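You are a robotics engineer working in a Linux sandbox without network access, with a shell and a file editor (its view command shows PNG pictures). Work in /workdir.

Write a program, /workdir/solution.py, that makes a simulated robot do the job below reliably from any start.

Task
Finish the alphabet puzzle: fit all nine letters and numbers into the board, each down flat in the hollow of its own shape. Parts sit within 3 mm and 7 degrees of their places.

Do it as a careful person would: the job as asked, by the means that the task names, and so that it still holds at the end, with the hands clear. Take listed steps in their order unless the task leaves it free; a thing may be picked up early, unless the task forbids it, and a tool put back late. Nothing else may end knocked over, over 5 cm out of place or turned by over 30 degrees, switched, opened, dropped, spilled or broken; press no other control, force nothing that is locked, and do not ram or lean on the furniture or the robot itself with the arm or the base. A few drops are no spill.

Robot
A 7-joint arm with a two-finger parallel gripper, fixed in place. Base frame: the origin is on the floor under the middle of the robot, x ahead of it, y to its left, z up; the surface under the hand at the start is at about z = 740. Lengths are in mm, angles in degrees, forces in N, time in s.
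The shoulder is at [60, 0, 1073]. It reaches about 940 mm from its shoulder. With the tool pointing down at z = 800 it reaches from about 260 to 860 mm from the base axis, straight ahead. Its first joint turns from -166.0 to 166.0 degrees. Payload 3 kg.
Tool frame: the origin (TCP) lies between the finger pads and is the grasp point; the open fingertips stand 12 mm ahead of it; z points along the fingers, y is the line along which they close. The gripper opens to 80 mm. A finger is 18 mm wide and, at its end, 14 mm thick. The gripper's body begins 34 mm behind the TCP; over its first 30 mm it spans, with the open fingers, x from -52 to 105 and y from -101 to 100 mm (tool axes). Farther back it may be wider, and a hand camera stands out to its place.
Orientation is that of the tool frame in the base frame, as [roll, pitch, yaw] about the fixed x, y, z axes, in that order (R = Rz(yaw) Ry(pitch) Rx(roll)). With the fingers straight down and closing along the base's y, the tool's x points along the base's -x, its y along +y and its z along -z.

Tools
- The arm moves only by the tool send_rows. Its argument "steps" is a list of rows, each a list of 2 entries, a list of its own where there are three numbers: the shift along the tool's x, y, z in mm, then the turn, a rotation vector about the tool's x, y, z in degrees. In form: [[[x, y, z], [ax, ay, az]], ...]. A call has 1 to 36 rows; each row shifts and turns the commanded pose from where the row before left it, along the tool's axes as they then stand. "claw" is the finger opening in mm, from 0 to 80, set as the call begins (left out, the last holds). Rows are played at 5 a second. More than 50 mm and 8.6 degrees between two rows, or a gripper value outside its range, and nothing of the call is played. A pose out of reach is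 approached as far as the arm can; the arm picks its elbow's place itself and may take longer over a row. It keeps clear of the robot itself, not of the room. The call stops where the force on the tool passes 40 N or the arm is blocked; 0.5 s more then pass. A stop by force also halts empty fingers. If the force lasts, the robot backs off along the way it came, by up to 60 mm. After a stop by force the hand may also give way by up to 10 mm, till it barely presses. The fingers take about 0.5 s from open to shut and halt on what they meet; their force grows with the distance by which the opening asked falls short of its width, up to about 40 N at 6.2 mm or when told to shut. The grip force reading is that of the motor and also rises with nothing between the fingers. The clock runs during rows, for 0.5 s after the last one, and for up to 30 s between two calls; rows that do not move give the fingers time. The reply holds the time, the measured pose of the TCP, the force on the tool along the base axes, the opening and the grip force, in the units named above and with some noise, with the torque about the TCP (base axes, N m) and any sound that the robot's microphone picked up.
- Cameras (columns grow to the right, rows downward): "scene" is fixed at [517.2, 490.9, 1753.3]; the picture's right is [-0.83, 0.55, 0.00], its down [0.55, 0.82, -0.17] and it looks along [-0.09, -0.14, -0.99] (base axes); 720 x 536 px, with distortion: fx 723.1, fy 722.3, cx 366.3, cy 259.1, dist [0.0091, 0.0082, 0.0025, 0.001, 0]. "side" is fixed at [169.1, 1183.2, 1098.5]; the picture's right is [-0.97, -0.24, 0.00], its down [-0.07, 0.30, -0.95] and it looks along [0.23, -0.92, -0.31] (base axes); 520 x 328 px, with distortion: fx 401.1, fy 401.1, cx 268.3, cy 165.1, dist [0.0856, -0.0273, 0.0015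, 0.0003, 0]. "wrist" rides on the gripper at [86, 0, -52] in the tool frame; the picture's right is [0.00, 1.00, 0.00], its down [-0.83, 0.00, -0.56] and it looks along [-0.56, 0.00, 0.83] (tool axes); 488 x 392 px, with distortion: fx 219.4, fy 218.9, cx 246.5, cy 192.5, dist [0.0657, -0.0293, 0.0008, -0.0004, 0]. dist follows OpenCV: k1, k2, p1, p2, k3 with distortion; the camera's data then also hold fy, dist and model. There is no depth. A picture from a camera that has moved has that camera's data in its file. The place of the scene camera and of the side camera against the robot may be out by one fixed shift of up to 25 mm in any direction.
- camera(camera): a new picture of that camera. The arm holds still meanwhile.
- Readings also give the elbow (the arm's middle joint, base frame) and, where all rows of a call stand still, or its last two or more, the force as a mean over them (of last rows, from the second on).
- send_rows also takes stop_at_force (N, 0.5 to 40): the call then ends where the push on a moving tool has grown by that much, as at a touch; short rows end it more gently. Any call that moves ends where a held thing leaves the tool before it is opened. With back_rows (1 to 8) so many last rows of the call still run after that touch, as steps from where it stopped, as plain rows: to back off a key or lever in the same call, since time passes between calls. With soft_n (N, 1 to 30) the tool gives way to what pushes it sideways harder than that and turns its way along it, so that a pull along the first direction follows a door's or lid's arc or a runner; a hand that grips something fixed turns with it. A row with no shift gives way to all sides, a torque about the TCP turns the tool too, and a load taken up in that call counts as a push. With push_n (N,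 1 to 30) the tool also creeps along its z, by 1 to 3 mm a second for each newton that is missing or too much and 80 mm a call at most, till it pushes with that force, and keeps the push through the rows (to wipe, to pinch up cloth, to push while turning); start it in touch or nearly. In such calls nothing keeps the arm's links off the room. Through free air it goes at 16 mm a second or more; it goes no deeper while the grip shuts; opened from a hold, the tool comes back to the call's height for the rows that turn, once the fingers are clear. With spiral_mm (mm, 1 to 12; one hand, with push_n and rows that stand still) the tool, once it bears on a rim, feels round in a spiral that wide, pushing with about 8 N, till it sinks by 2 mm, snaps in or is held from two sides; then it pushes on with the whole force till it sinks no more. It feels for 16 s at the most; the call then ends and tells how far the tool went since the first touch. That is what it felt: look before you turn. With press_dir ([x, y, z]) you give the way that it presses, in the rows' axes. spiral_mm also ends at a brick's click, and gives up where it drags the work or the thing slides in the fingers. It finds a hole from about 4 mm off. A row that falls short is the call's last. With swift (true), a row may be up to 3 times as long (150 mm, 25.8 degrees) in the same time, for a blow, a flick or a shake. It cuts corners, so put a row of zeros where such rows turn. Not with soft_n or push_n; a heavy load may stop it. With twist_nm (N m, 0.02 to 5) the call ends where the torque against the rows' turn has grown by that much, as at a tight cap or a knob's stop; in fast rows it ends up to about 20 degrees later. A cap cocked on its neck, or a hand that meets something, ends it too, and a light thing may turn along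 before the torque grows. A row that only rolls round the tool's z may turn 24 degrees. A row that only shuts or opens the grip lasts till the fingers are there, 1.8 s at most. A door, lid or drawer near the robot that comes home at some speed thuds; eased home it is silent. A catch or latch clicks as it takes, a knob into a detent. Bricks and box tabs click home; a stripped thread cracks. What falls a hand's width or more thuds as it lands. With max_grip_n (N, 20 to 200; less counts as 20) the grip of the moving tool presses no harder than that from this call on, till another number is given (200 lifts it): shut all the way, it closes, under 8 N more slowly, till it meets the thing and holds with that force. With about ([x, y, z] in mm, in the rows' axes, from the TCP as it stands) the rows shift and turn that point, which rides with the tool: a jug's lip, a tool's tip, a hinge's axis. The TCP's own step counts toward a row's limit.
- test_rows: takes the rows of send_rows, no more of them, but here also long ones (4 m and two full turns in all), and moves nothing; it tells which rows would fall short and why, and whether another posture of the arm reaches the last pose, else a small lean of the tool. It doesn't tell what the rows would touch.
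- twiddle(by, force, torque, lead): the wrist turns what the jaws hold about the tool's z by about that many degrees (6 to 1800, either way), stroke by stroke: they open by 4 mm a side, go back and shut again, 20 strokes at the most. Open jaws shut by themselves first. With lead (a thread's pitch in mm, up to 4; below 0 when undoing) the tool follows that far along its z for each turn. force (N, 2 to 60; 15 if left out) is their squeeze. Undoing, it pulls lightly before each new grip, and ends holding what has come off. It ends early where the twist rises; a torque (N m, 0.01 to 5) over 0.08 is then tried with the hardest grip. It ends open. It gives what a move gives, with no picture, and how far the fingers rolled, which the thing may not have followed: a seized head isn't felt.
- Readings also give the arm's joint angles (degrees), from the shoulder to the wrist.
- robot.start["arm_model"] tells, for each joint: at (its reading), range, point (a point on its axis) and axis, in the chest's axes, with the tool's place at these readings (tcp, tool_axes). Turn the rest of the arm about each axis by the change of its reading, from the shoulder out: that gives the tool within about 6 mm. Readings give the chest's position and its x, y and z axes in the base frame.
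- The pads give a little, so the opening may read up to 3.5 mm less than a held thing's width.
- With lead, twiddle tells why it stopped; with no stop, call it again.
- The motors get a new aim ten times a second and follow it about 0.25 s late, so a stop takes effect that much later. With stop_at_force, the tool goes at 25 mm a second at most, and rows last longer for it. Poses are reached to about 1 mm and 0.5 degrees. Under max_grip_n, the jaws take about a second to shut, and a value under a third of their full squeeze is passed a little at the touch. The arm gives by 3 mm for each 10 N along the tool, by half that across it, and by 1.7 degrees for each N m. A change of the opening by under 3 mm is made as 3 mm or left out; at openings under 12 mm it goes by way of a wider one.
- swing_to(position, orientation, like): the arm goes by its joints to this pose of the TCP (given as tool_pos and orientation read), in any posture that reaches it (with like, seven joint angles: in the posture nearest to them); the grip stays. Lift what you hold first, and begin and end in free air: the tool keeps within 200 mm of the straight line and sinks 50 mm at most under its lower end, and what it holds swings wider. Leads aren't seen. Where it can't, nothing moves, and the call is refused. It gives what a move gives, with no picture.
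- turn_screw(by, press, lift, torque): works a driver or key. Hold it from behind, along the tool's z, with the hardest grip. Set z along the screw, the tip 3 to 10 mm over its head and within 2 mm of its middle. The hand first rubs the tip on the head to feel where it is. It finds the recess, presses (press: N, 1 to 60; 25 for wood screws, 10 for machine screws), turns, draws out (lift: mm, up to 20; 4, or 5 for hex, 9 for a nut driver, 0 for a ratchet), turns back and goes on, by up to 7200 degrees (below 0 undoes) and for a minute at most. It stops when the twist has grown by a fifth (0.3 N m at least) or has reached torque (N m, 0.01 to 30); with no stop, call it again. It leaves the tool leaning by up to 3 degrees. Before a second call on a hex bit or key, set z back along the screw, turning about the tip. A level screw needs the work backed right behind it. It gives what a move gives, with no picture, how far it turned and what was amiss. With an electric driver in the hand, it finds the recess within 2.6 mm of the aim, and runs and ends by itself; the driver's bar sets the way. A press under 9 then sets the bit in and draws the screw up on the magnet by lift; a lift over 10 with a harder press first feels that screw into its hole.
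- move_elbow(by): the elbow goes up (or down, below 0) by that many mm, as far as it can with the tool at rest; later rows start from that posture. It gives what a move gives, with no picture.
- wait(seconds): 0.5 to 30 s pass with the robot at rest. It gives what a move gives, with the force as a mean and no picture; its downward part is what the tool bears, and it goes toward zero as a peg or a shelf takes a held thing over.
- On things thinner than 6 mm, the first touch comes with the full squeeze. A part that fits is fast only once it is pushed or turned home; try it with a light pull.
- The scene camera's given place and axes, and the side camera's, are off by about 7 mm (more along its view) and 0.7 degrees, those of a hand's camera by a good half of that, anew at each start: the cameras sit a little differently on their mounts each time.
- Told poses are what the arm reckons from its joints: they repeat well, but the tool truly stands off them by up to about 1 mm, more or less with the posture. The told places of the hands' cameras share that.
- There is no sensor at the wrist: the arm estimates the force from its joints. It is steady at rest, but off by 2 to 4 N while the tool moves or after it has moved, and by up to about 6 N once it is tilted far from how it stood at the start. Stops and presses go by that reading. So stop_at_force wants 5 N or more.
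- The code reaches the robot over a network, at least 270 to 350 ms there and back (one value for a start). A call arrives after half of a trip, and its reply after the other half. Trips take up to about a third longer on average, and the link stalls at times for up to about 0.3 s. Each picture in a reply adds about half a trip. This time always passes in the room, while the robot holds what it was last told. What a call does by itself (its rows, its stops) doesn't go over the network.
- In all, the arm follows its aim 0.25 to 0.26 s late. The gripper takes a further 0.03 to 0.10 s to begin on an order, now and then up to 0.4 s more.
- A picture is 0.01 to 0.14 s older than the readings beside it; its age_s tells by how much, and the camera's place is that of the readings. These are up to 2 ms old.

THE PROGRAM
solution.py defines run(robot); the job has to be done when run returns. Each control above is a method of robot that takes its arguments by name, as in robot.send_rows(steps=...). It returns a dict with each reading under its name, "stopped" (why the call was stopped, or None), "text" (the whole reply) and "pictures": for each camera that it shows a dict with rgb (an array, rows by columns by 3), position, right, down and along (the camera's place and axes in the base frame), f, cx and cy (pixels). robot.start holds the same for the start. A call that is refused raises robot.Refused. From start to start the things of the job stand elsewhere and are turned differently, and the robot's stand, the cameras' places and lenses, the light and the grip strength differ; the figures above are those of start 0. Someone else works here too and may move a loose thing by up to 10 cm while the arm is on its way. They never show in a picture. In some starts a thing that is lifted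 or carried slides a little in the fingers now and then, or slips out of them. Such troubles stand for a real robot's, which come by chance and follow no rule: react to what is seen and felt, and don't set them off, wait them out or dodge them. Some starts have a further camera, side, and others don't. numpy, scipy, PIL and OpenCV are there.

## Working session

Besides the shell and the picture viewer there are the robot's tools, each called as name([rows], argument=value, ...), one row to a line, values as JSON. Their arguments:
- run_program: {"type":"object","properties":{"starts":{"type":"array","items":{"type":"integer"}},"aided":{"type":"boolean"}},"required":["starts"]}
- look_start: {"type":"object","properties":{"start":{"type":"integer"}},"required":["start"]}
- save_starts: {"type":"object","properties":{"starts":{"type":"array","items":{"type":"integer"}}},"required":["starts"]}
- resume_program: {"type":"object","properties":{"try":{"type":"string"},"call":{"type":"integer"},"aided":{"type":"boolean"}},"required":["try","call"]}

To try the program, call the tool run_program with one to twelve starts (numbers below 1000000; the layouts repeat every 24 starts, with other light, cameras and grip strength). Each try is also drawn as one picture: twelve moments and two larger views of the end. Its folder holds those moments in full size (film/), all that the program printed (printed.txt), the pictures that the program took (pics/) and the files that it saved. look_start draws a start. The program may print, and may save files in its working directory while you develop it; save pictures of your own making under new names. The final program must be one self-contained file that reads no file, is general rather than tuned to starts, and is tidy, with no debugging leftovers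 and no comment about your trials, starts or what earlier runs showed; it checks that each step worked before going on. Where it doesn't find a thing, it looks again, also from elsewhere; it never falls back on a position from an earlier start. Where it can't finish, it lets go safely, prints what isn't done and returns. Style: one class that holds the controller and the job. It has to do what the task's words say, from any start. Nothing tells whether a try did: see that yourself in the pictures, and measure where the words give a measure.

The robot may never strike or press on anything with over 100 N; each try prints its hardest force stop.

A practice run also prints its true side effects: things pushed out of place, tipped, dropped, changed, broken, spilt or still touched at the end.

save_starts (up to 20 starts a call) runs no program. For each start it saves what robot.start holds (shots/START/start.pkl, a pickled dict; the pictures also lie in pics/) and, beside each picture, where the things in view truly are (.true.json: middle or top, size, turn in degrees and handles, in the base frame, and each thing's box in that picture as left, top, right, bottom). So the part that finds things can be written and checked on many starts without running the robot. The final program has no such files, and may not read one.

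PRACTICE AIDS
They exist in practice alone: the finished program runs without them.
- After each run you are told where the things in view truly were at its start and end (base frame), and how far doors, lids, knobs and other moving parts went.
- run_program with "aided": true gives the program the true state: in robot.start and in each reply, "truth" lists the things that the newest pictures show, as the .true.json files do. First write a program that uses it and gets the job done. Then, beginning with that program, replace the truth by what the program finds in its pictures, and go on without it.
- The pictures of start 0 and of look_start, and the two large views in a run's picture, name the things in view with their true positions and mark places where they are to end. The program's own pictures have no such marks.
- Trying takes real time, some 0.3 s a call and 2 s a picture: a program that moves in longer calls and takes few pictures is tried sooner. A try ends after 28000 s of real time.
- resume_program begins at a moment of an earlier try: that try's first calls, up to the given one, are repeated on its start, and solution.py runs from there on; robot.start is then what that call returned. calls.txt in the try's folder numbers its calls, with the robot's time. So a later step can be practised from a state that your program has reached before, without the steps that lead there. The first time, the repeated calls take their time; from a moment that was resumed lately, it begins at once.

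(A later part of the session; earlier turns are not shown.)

View /tmp/a.png

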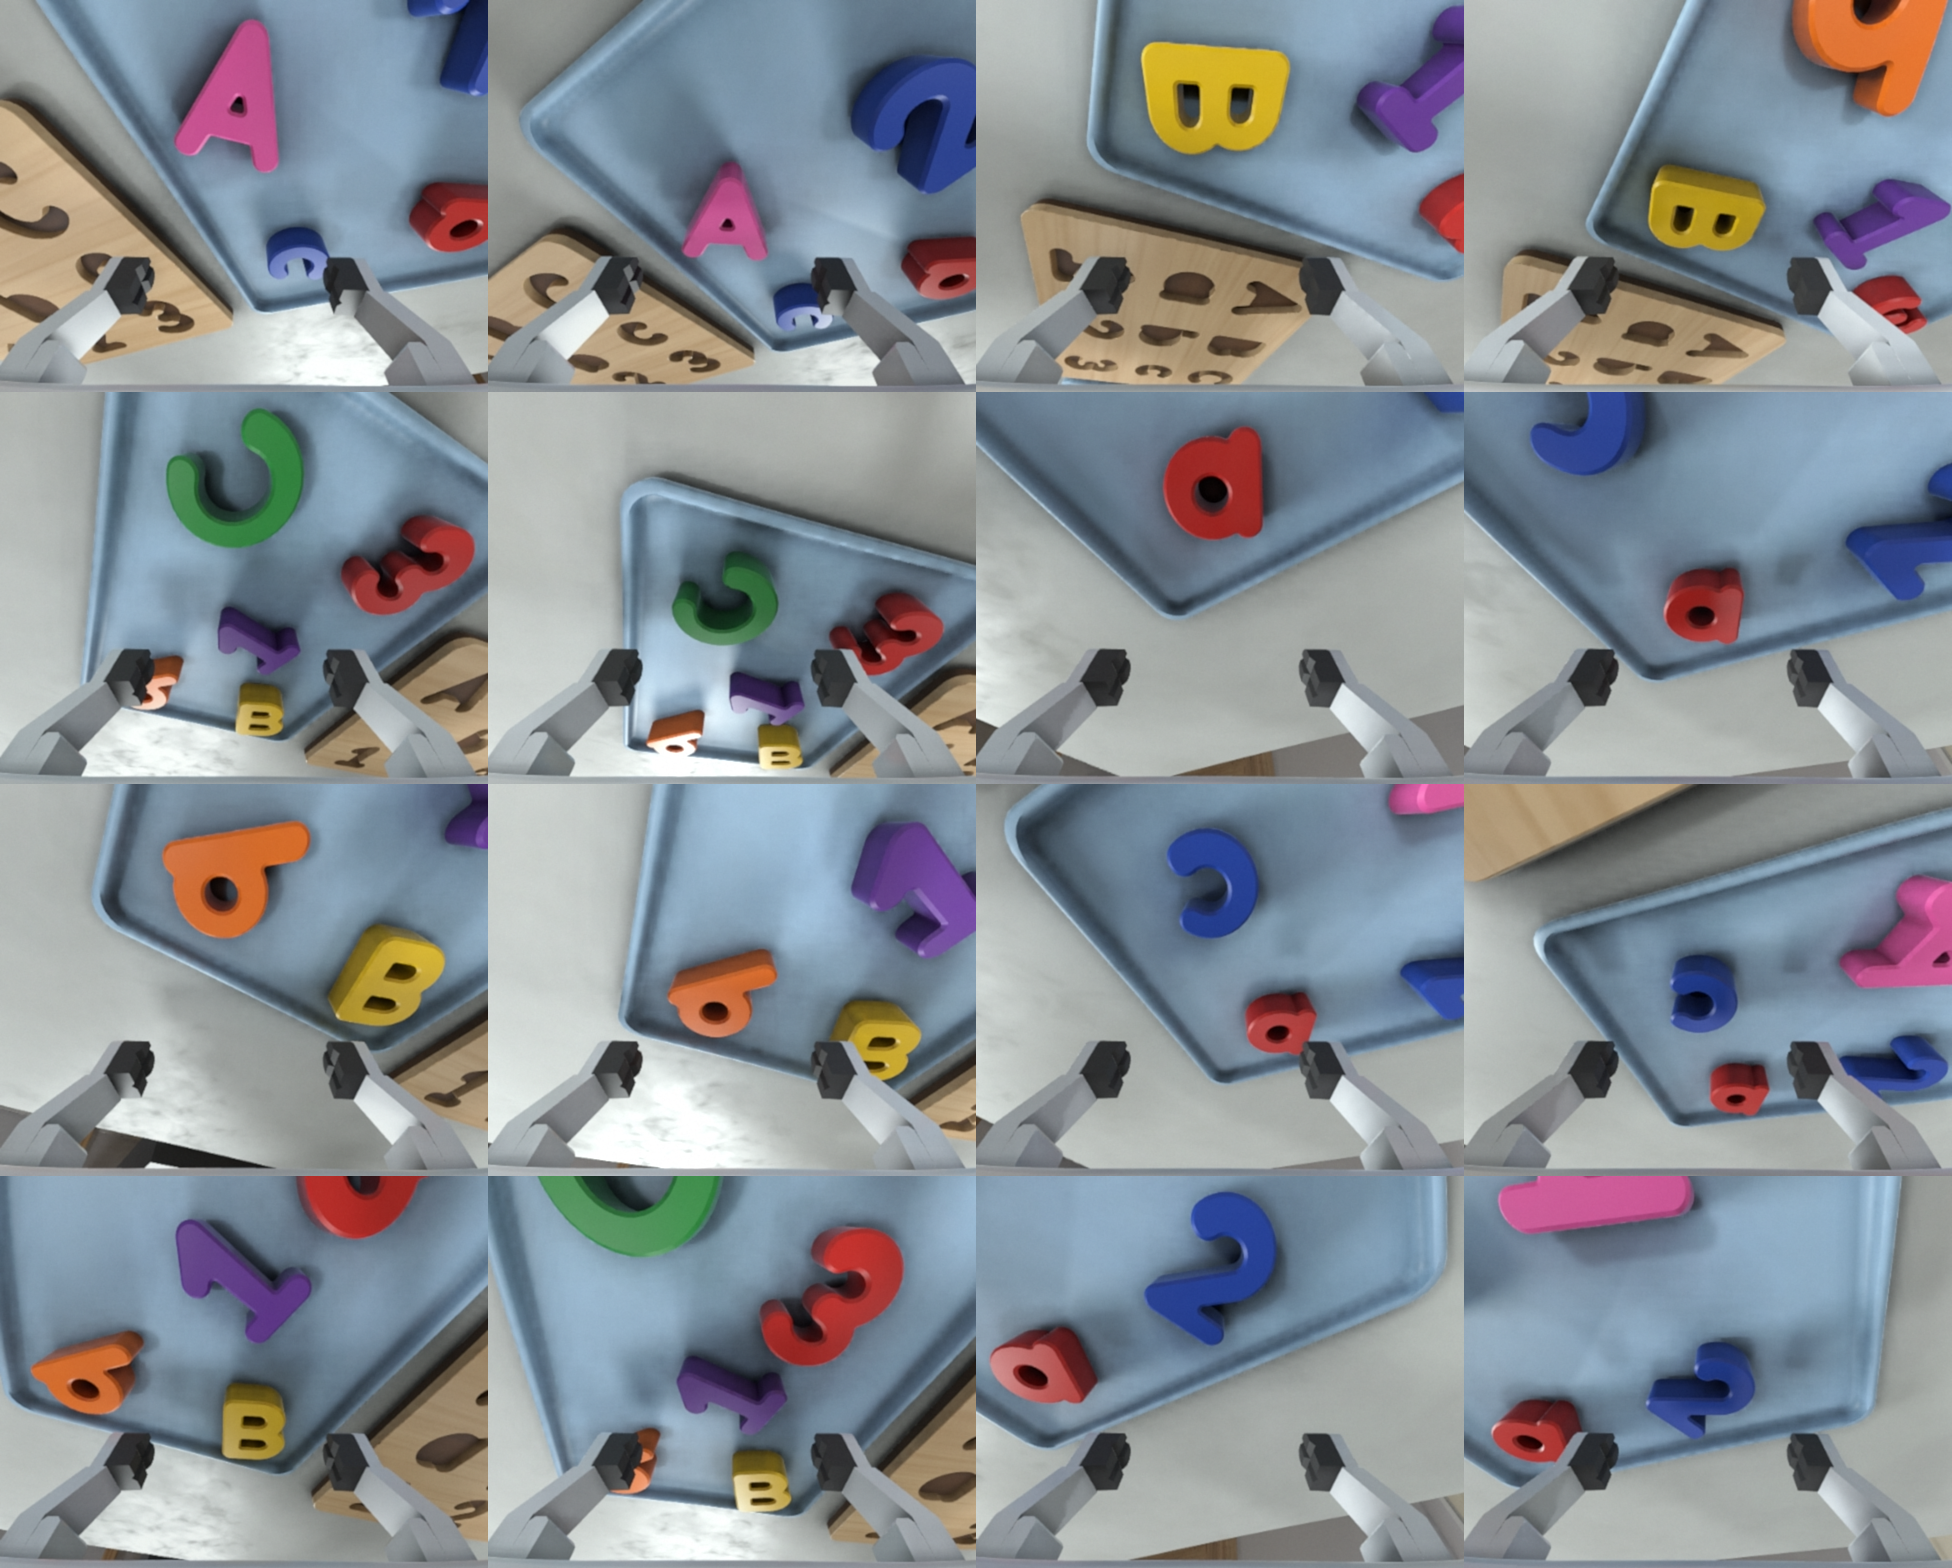

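```bash
cd /workdir; cat > dev/vis.py <<'EOF'
import pickle, numpy as np, cv2
from scipy.spatial.transform import Rotation as Rot
def load(run):
    L=pickle.load(open(f'/workdir/runs/{run}/log.pkl','rb'))
    out=[]
    for i,(n,k,r) in enumerate(L):
        if n=='camera':
            p=dict(r['pictures']['wrist']); p['truth']={t['name']:t for t in r.get('truth',[])}; p['call']=i
            out.append(p)
    return L,out
def campose(p,d=np.zeros(6)):
    R=np.c_[p['right'],p['down'],p['along']]
    U,_,V=np.linalg.svd(R); R=U@V
    return np.array(p['position'])+R@d[:3], R@Rot.from_rotvec(np.radians(d[3:6])).as_matrix()
def project(p,X,d=np.zeros(6),intr=np.zeros(6)):
    c,R=campose(p,d); Y=(X-c)@R
    x=Y[...,0]/Y[...,2]; y=Y[...,1]/Y[...,2]; r2=x*x+y*y
    k1,k2,p1,p2,k3=p['dist']; k1=k1+intr[4]; k2=k2+intr[5]
    g=1+r2*(k1+r2*(k2+r2*k3))
    return np.stack([(p['f']+intr[0])*(x*g+2*p1*x*y+p2*(r2+2*x*x))+p['cx']+intr[2], (p['fy']+intr[1])*(y*g+p1*(r2+2*y*y)+2*p2*x*y)+p['cy']+intr[3]],-1)
def rectify(p,c,yaw,z,w,h,s,d=np.zeros(6)):
    xs=(np.arange(int(w*s))+.5)/s-w/2; ys=h/2-(np.arange(int(h*s))+.5)/s
    x,y=np.meshgrid(xs,ys); a=np.radians(yaw)
    X=np.stack([c[0]+x*np.cos(a)-y*np.sin(a),c[1]+x*np.sin(a)+y*np.cos(a),np.full_like(x,z)],-1)
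    uv=project(p,X,d).astype(np.float32)
    return cv2.remap(p['rgb'][...,::-1].copy(),uv[...,0],uv[...,1],cv2.INTER_CUBIC)
def grid(im,w,h,s,step=10):
    im=im.copy()
    for x in np.arange(-(w//2//step)*step,w/2,step):
        u=int((x+w/2)*s); im[:,u]=(im[:,u]*.6+(255*.4 if x else 0)).astype(np.uint8)
    for y in np.arange(-(h//2//step)*step,h/2,step):
        v=min(int((h/2-y)*s),im.shape[0]-1); im[v]=(im[v]*.6+(255*.4 if y else 0)).astype(np.uint8)
    return im
EOF
cd dev; python3 -c "
from vis import *
L,P=load('005_start1')
names=[n for n in P[-1]['truth'] if 'puzzle' not in n]
names=['pink capital letter','yellow capital letter','green capital letter','red small letter','orange small letter','blue small letter','purple number','blue number','red number']
ims=[]
for i,n in enumerate(names):
    p=P[44+8*i+2]; t=p['truth'][n]
    ims.append(grid(rectify(p,t['centre'],t['yaw'],762,70,70,8),70,70,8))
cv2.imwrite('/tmp/a.png',np.vstack([np.hstack(ims[i*3:i*3+3]) for i in range(3)]))
t=P[0]['truth']['puzzle board']
cv2.imwrite('/tmp/b.png',grid(rectify(P[1],t['centre'],t['yaw'],754,290,240,6),290,240,6))
"
```

```text
(no output)
```

View /tmp/a.png

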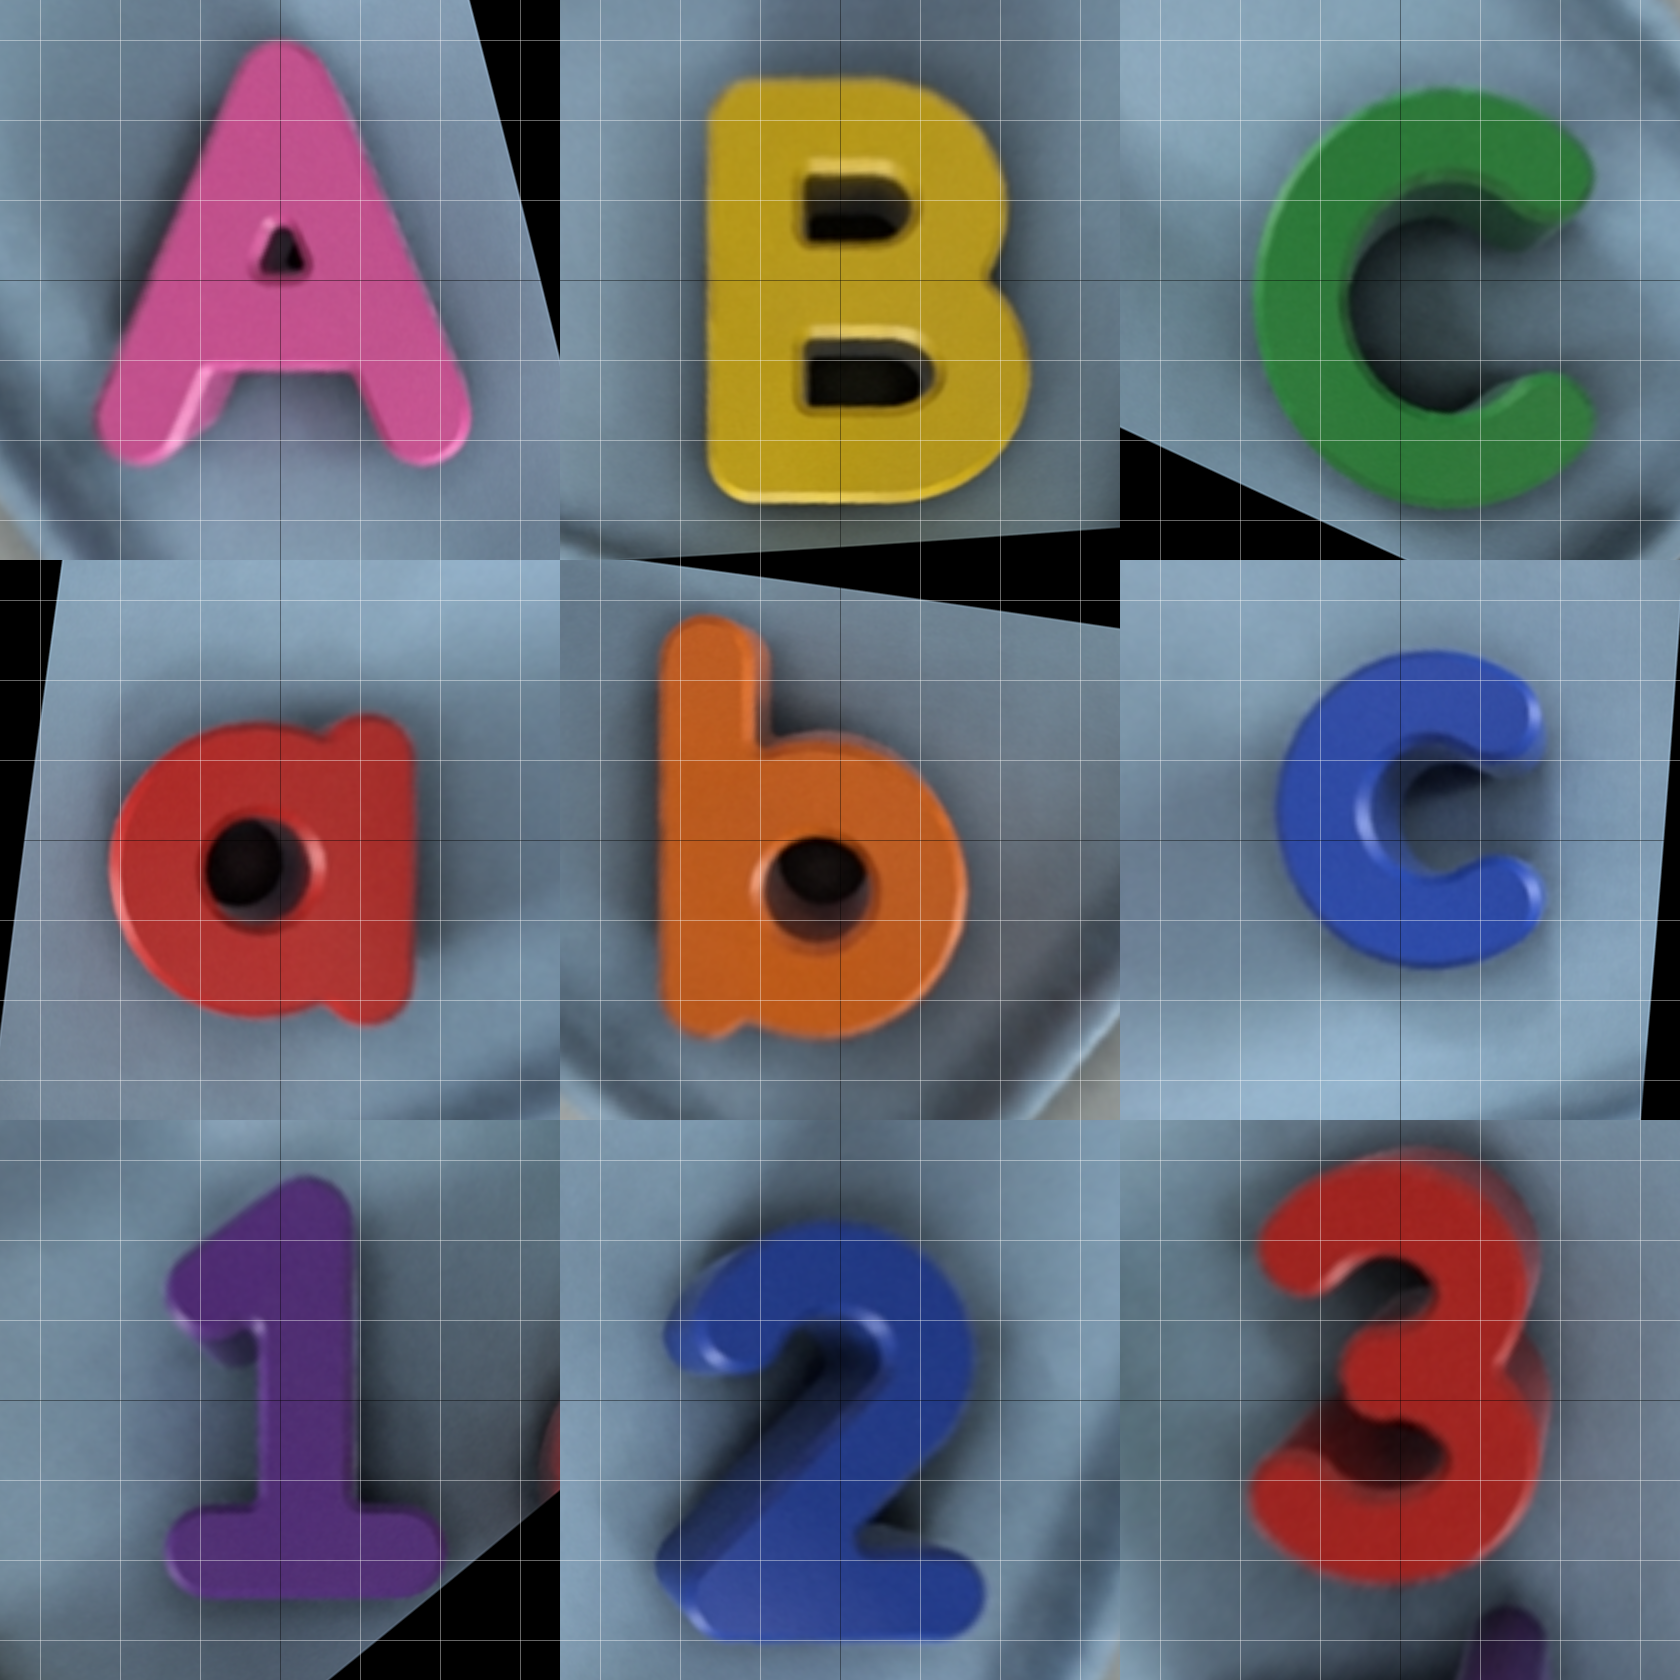

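View /tmp/b.png

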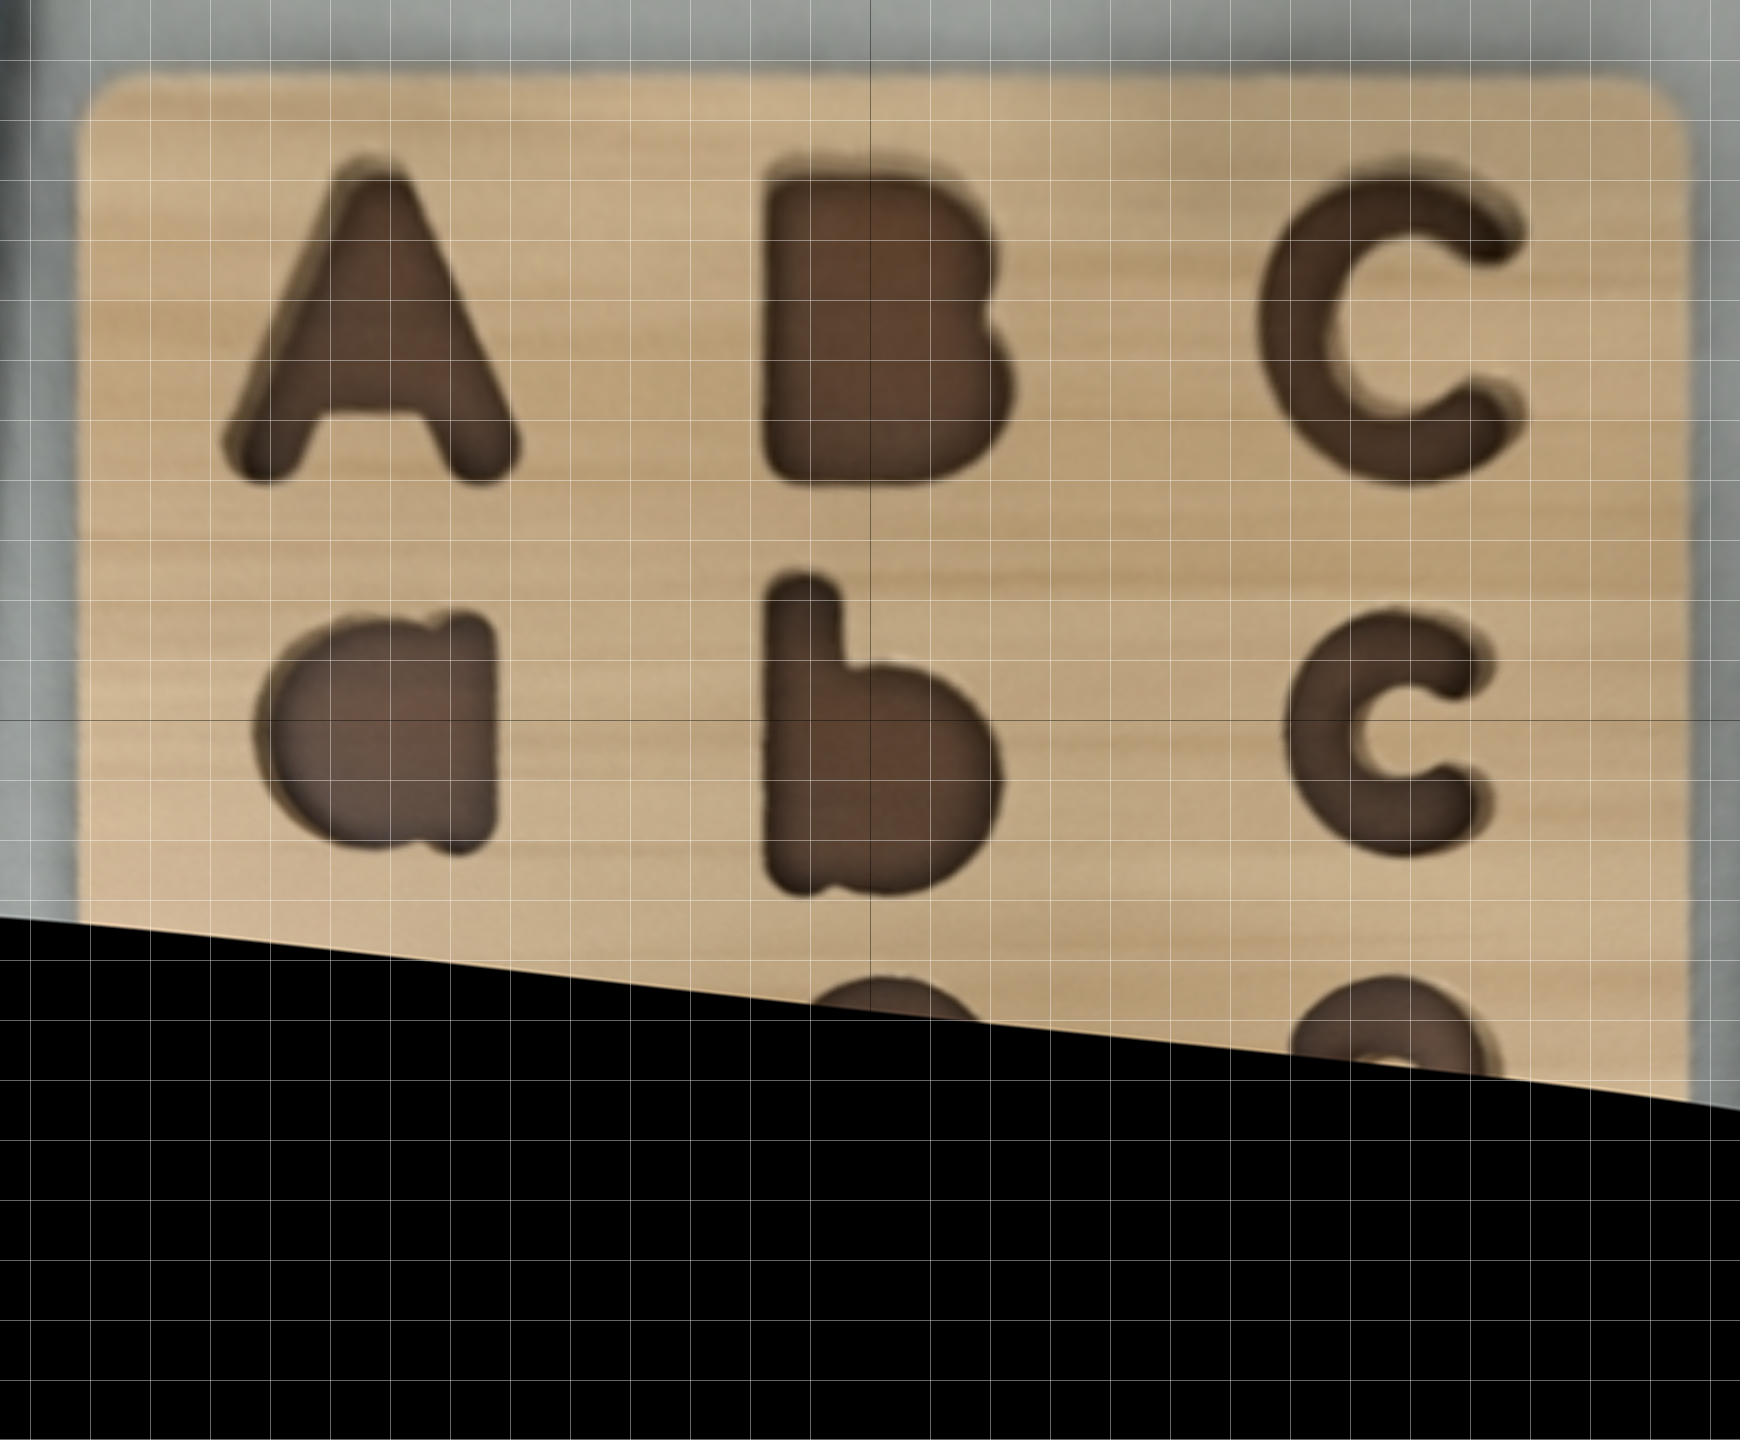

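```bash
cd /workdir/dev; python3 -c "
from vis import *
L,P=load('005_start1')
r=L[0][2]; am=r['arm_model']
p=np.array(r['tool_pos']); R=np.array(am['tool_axes']).T
E=[];E2=[]
prev=r
for i,(n,k,r) in enumerate(L[:355]):
    if n=='send_rows':
        p2=np.array(prev['tool_pos']); R2=Rot.from_euler('xyz',prev['orientation'],degrees=True).as_matrix()
        for s,t in k['steps']:
            p=p+R@s; R=R@Rot.from_rotvec(np.radians(t)).as_matrix()
            p2=p2+R2@s; R2=R2@Rot.from_rotvec(np.radians(t)).as_matrix()
        Rm=Rot.from_euler('xyz',r['orientation'],degrees=True).as_matrix()
        E.append(np.r_[r['tool_pos']-p,np.degrees(Rot.from_matrix(Rm@R.T).as_rotvec())])
        E2.append(np.r_[r['tool_pos']-p2,np.degrees(Rot.from_matrix(Rm@R2.T).as_rotvec())])
    if 'tool_pos' in r: 
        if n=='wait' and i<30: print('settle',np.array(r['tool_pos'])-prev['tool_pos'])
        prev=r
E=np.array(E);E2=np.array(E2); np.set_printoptions(precision=2,suppress=True,linewidth=200)
print(E[:25]);print(E.mean(0),E.std(0));print(E2.mean(0),E2.std(0))
"
python3 -c "
from vis import *
import json
np.set_printoptions(precision=2,suppress=True,linewidth=200)
C={}
for s in range(24):
    d=pickle.load(open(f'../shots/{s}/start.pkl','rb'))
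    im=d['pictures']['scene']['rgb']; hsv=cv2.cvtColor(im,cv2.COLOR_RGB2HSV_FULL).astype(float)
    for t in json.load(open(f'../shots/{s}/pics/000_scene.true.json'))['things']:
        l,u,r,b=t['box']; h=hsv[u:b,l:r].reshape(-1,3); c=im[u:b,l:r].reshape(-1,3)
        if 'puzzle' in t['name']:
            w,hh=r-l,b-u; h=hsv[u+hh//4:b-hh//4,l+w//4:r-w//4].reshape(-1,3);  c=im[u+hh//4:b-hh//4,l+w//4:r-w//4].reshape(-1,3)
            m=h[:,2]>np.percentile(h[:,2],40)
        else: m=(h[:,1]>np.percentile(h[:,1],70))
        C.setdefault(t['name'],[]).append(np.median(c[m],0))
for n,c in C.items():
    c=np.array(c,np.float32); h=cv2.cvtColor(c[None]/255,cv2.COLOR_RGB2HSV)[0]; h[:,0]=(h[:,0]+60)%360-60
    print(n.ljust(22),c.mean(0).round(),'hsv min',h.min(0),'max',h.max(0))
"
```

```text
settle [-0.1  0.  -0.1]
settle [ 0.4 -0.9 -0.1]
settle [-0.1  0.   0. ]
settle [ 0.2 -0.4  0.1]
settle [0.1 0.1 0.1]
settle [ 0.1 -0.7  0.3]
settle [ 0.1 -0.2  0.3]
settle [ 0.5 -0.1 -0.4]
settle [0. 0. 0.]
[[-0.24  0.09 -0.13  0.05  0.13 -0.21]
 [ 0.01 -0.42 -0.79  0.06  0.23 -0.1 ]
 [-0.58  0.06 -0.18  0.05  0.13  0.21]
 [ 0.14 -0.64 -0.49 -0.15  0.03  0.12]
 [ 0.05 -0.43 -1.1  -0.05  0.03  0.23]
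 [-0.08 -0.58 -0.88 -0.05  0.03 -0.06]
 [-0.16 -0.18 -1.1   0.05  0.13 -0.05]
 [-0.35 -0.59 -1.11 -0.04  0.23 -0.11]
 [-0.46 -0.55 -0.61 -0.05 -0.37 -0.1 ]
 [-0.01 -0.31 -0.91 -0.05 -0.07 -0.14]
 [ 0.39 -0.88 -0.8   0.12  0.16  0.22]
 [-0.41 -0.72 -0.02  0.18 -0.24 -0.02]
 [ 0.69 -0.5   0.09  0.05 -0.05  0.24]
 [ 0.34 -1.21 -0.24 -0.1   0.33  0.08]
 [ 0.27 -0.57  0.38 -0.06  0.03 -0.09]
 [ 0.23 -0.83 -0.31 -0.09  0.23 -0.15]
 [ 0.3  -1.09 -0.22  0.04  0.04 -0.11]
 [ 0.99 -1.   -0.65 -0.2   0.32 -0.11]
 [ 0.69 -0.75  0.06 -0.19  0.22 -0.01]
 [-0.02 -1.02 -0.85 -0.03 -0.17  0.2 ]
 [ 0.14 -0.66 -0.55  0.08 -0.25  0.3 ]
 [-0.01 -1.21 -0.24 -0.03 -0.55  0.24]
 [ 0.37 -1.4  -0.21 -0.2   0.16  0.08]
 [ 0.33 -1.66 -0.66 -0.11 -0.04  0.01]
 [-0.09 -1.48 -0.9   0.29 -0.06 -0.15]]
[19.42  1.94 -0.38 -0.11  0.11 -3.59] [54.29 13.    0.98  0.16  0.24  7.66]
[-0.05  0.06 -0.03 -0.01  0.02 -0.2 ] [1.61 0.85 0.62 0.19 0.21 1.83]
puzzle board           [188. 155. 116.] hsv min [27.5   0.31  0.62] max [36.84  0.48  0.89]
pink capital letter    [205.  85. 140.] hsv min [-33.16   0.55   0.61] max [-20.16   0.64   0.96]
yellow capital letter  [199. 161.  45.] hsv min [39.87  0.7   0.42] max [49.    0.85  1.  ]
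green capital letter   [ 56. 119.  63.] hsv min [113.57   0.46   0.36] max [135.6    0.6    0.61]
red small letter       [166.  46.  42.] hsv min [-2.7   0.68  0.47] max [3.69 0.82 0.85]
orange small letter    [202. 104.  53.] hsv min [17.48  0.68  0.51] max [22.87  0.82  1.  ]
blue small letter      [ 43.  65. 137.] hsv min [223.52   0.61   0.26] max [228.16   0.74   0.7 ]
purple number          [100.  66. 131.] hsv min [265.16   0.39   0.4 ] max [290.59   0.58   0.67]
blue number            [ 43.  65. 137.] hsv min [224.24   0.59   0.39] max [228.54   0.74   0.7 ]
red number             [177.  50.  46.] hsv min [0.   0.65 0.58] max [3.4  0.82 0.84]
puzzle tray            [135. 150. 166.] hsv min [203.23   0.06   0.45] max [232.5    0.26   0.79]
```

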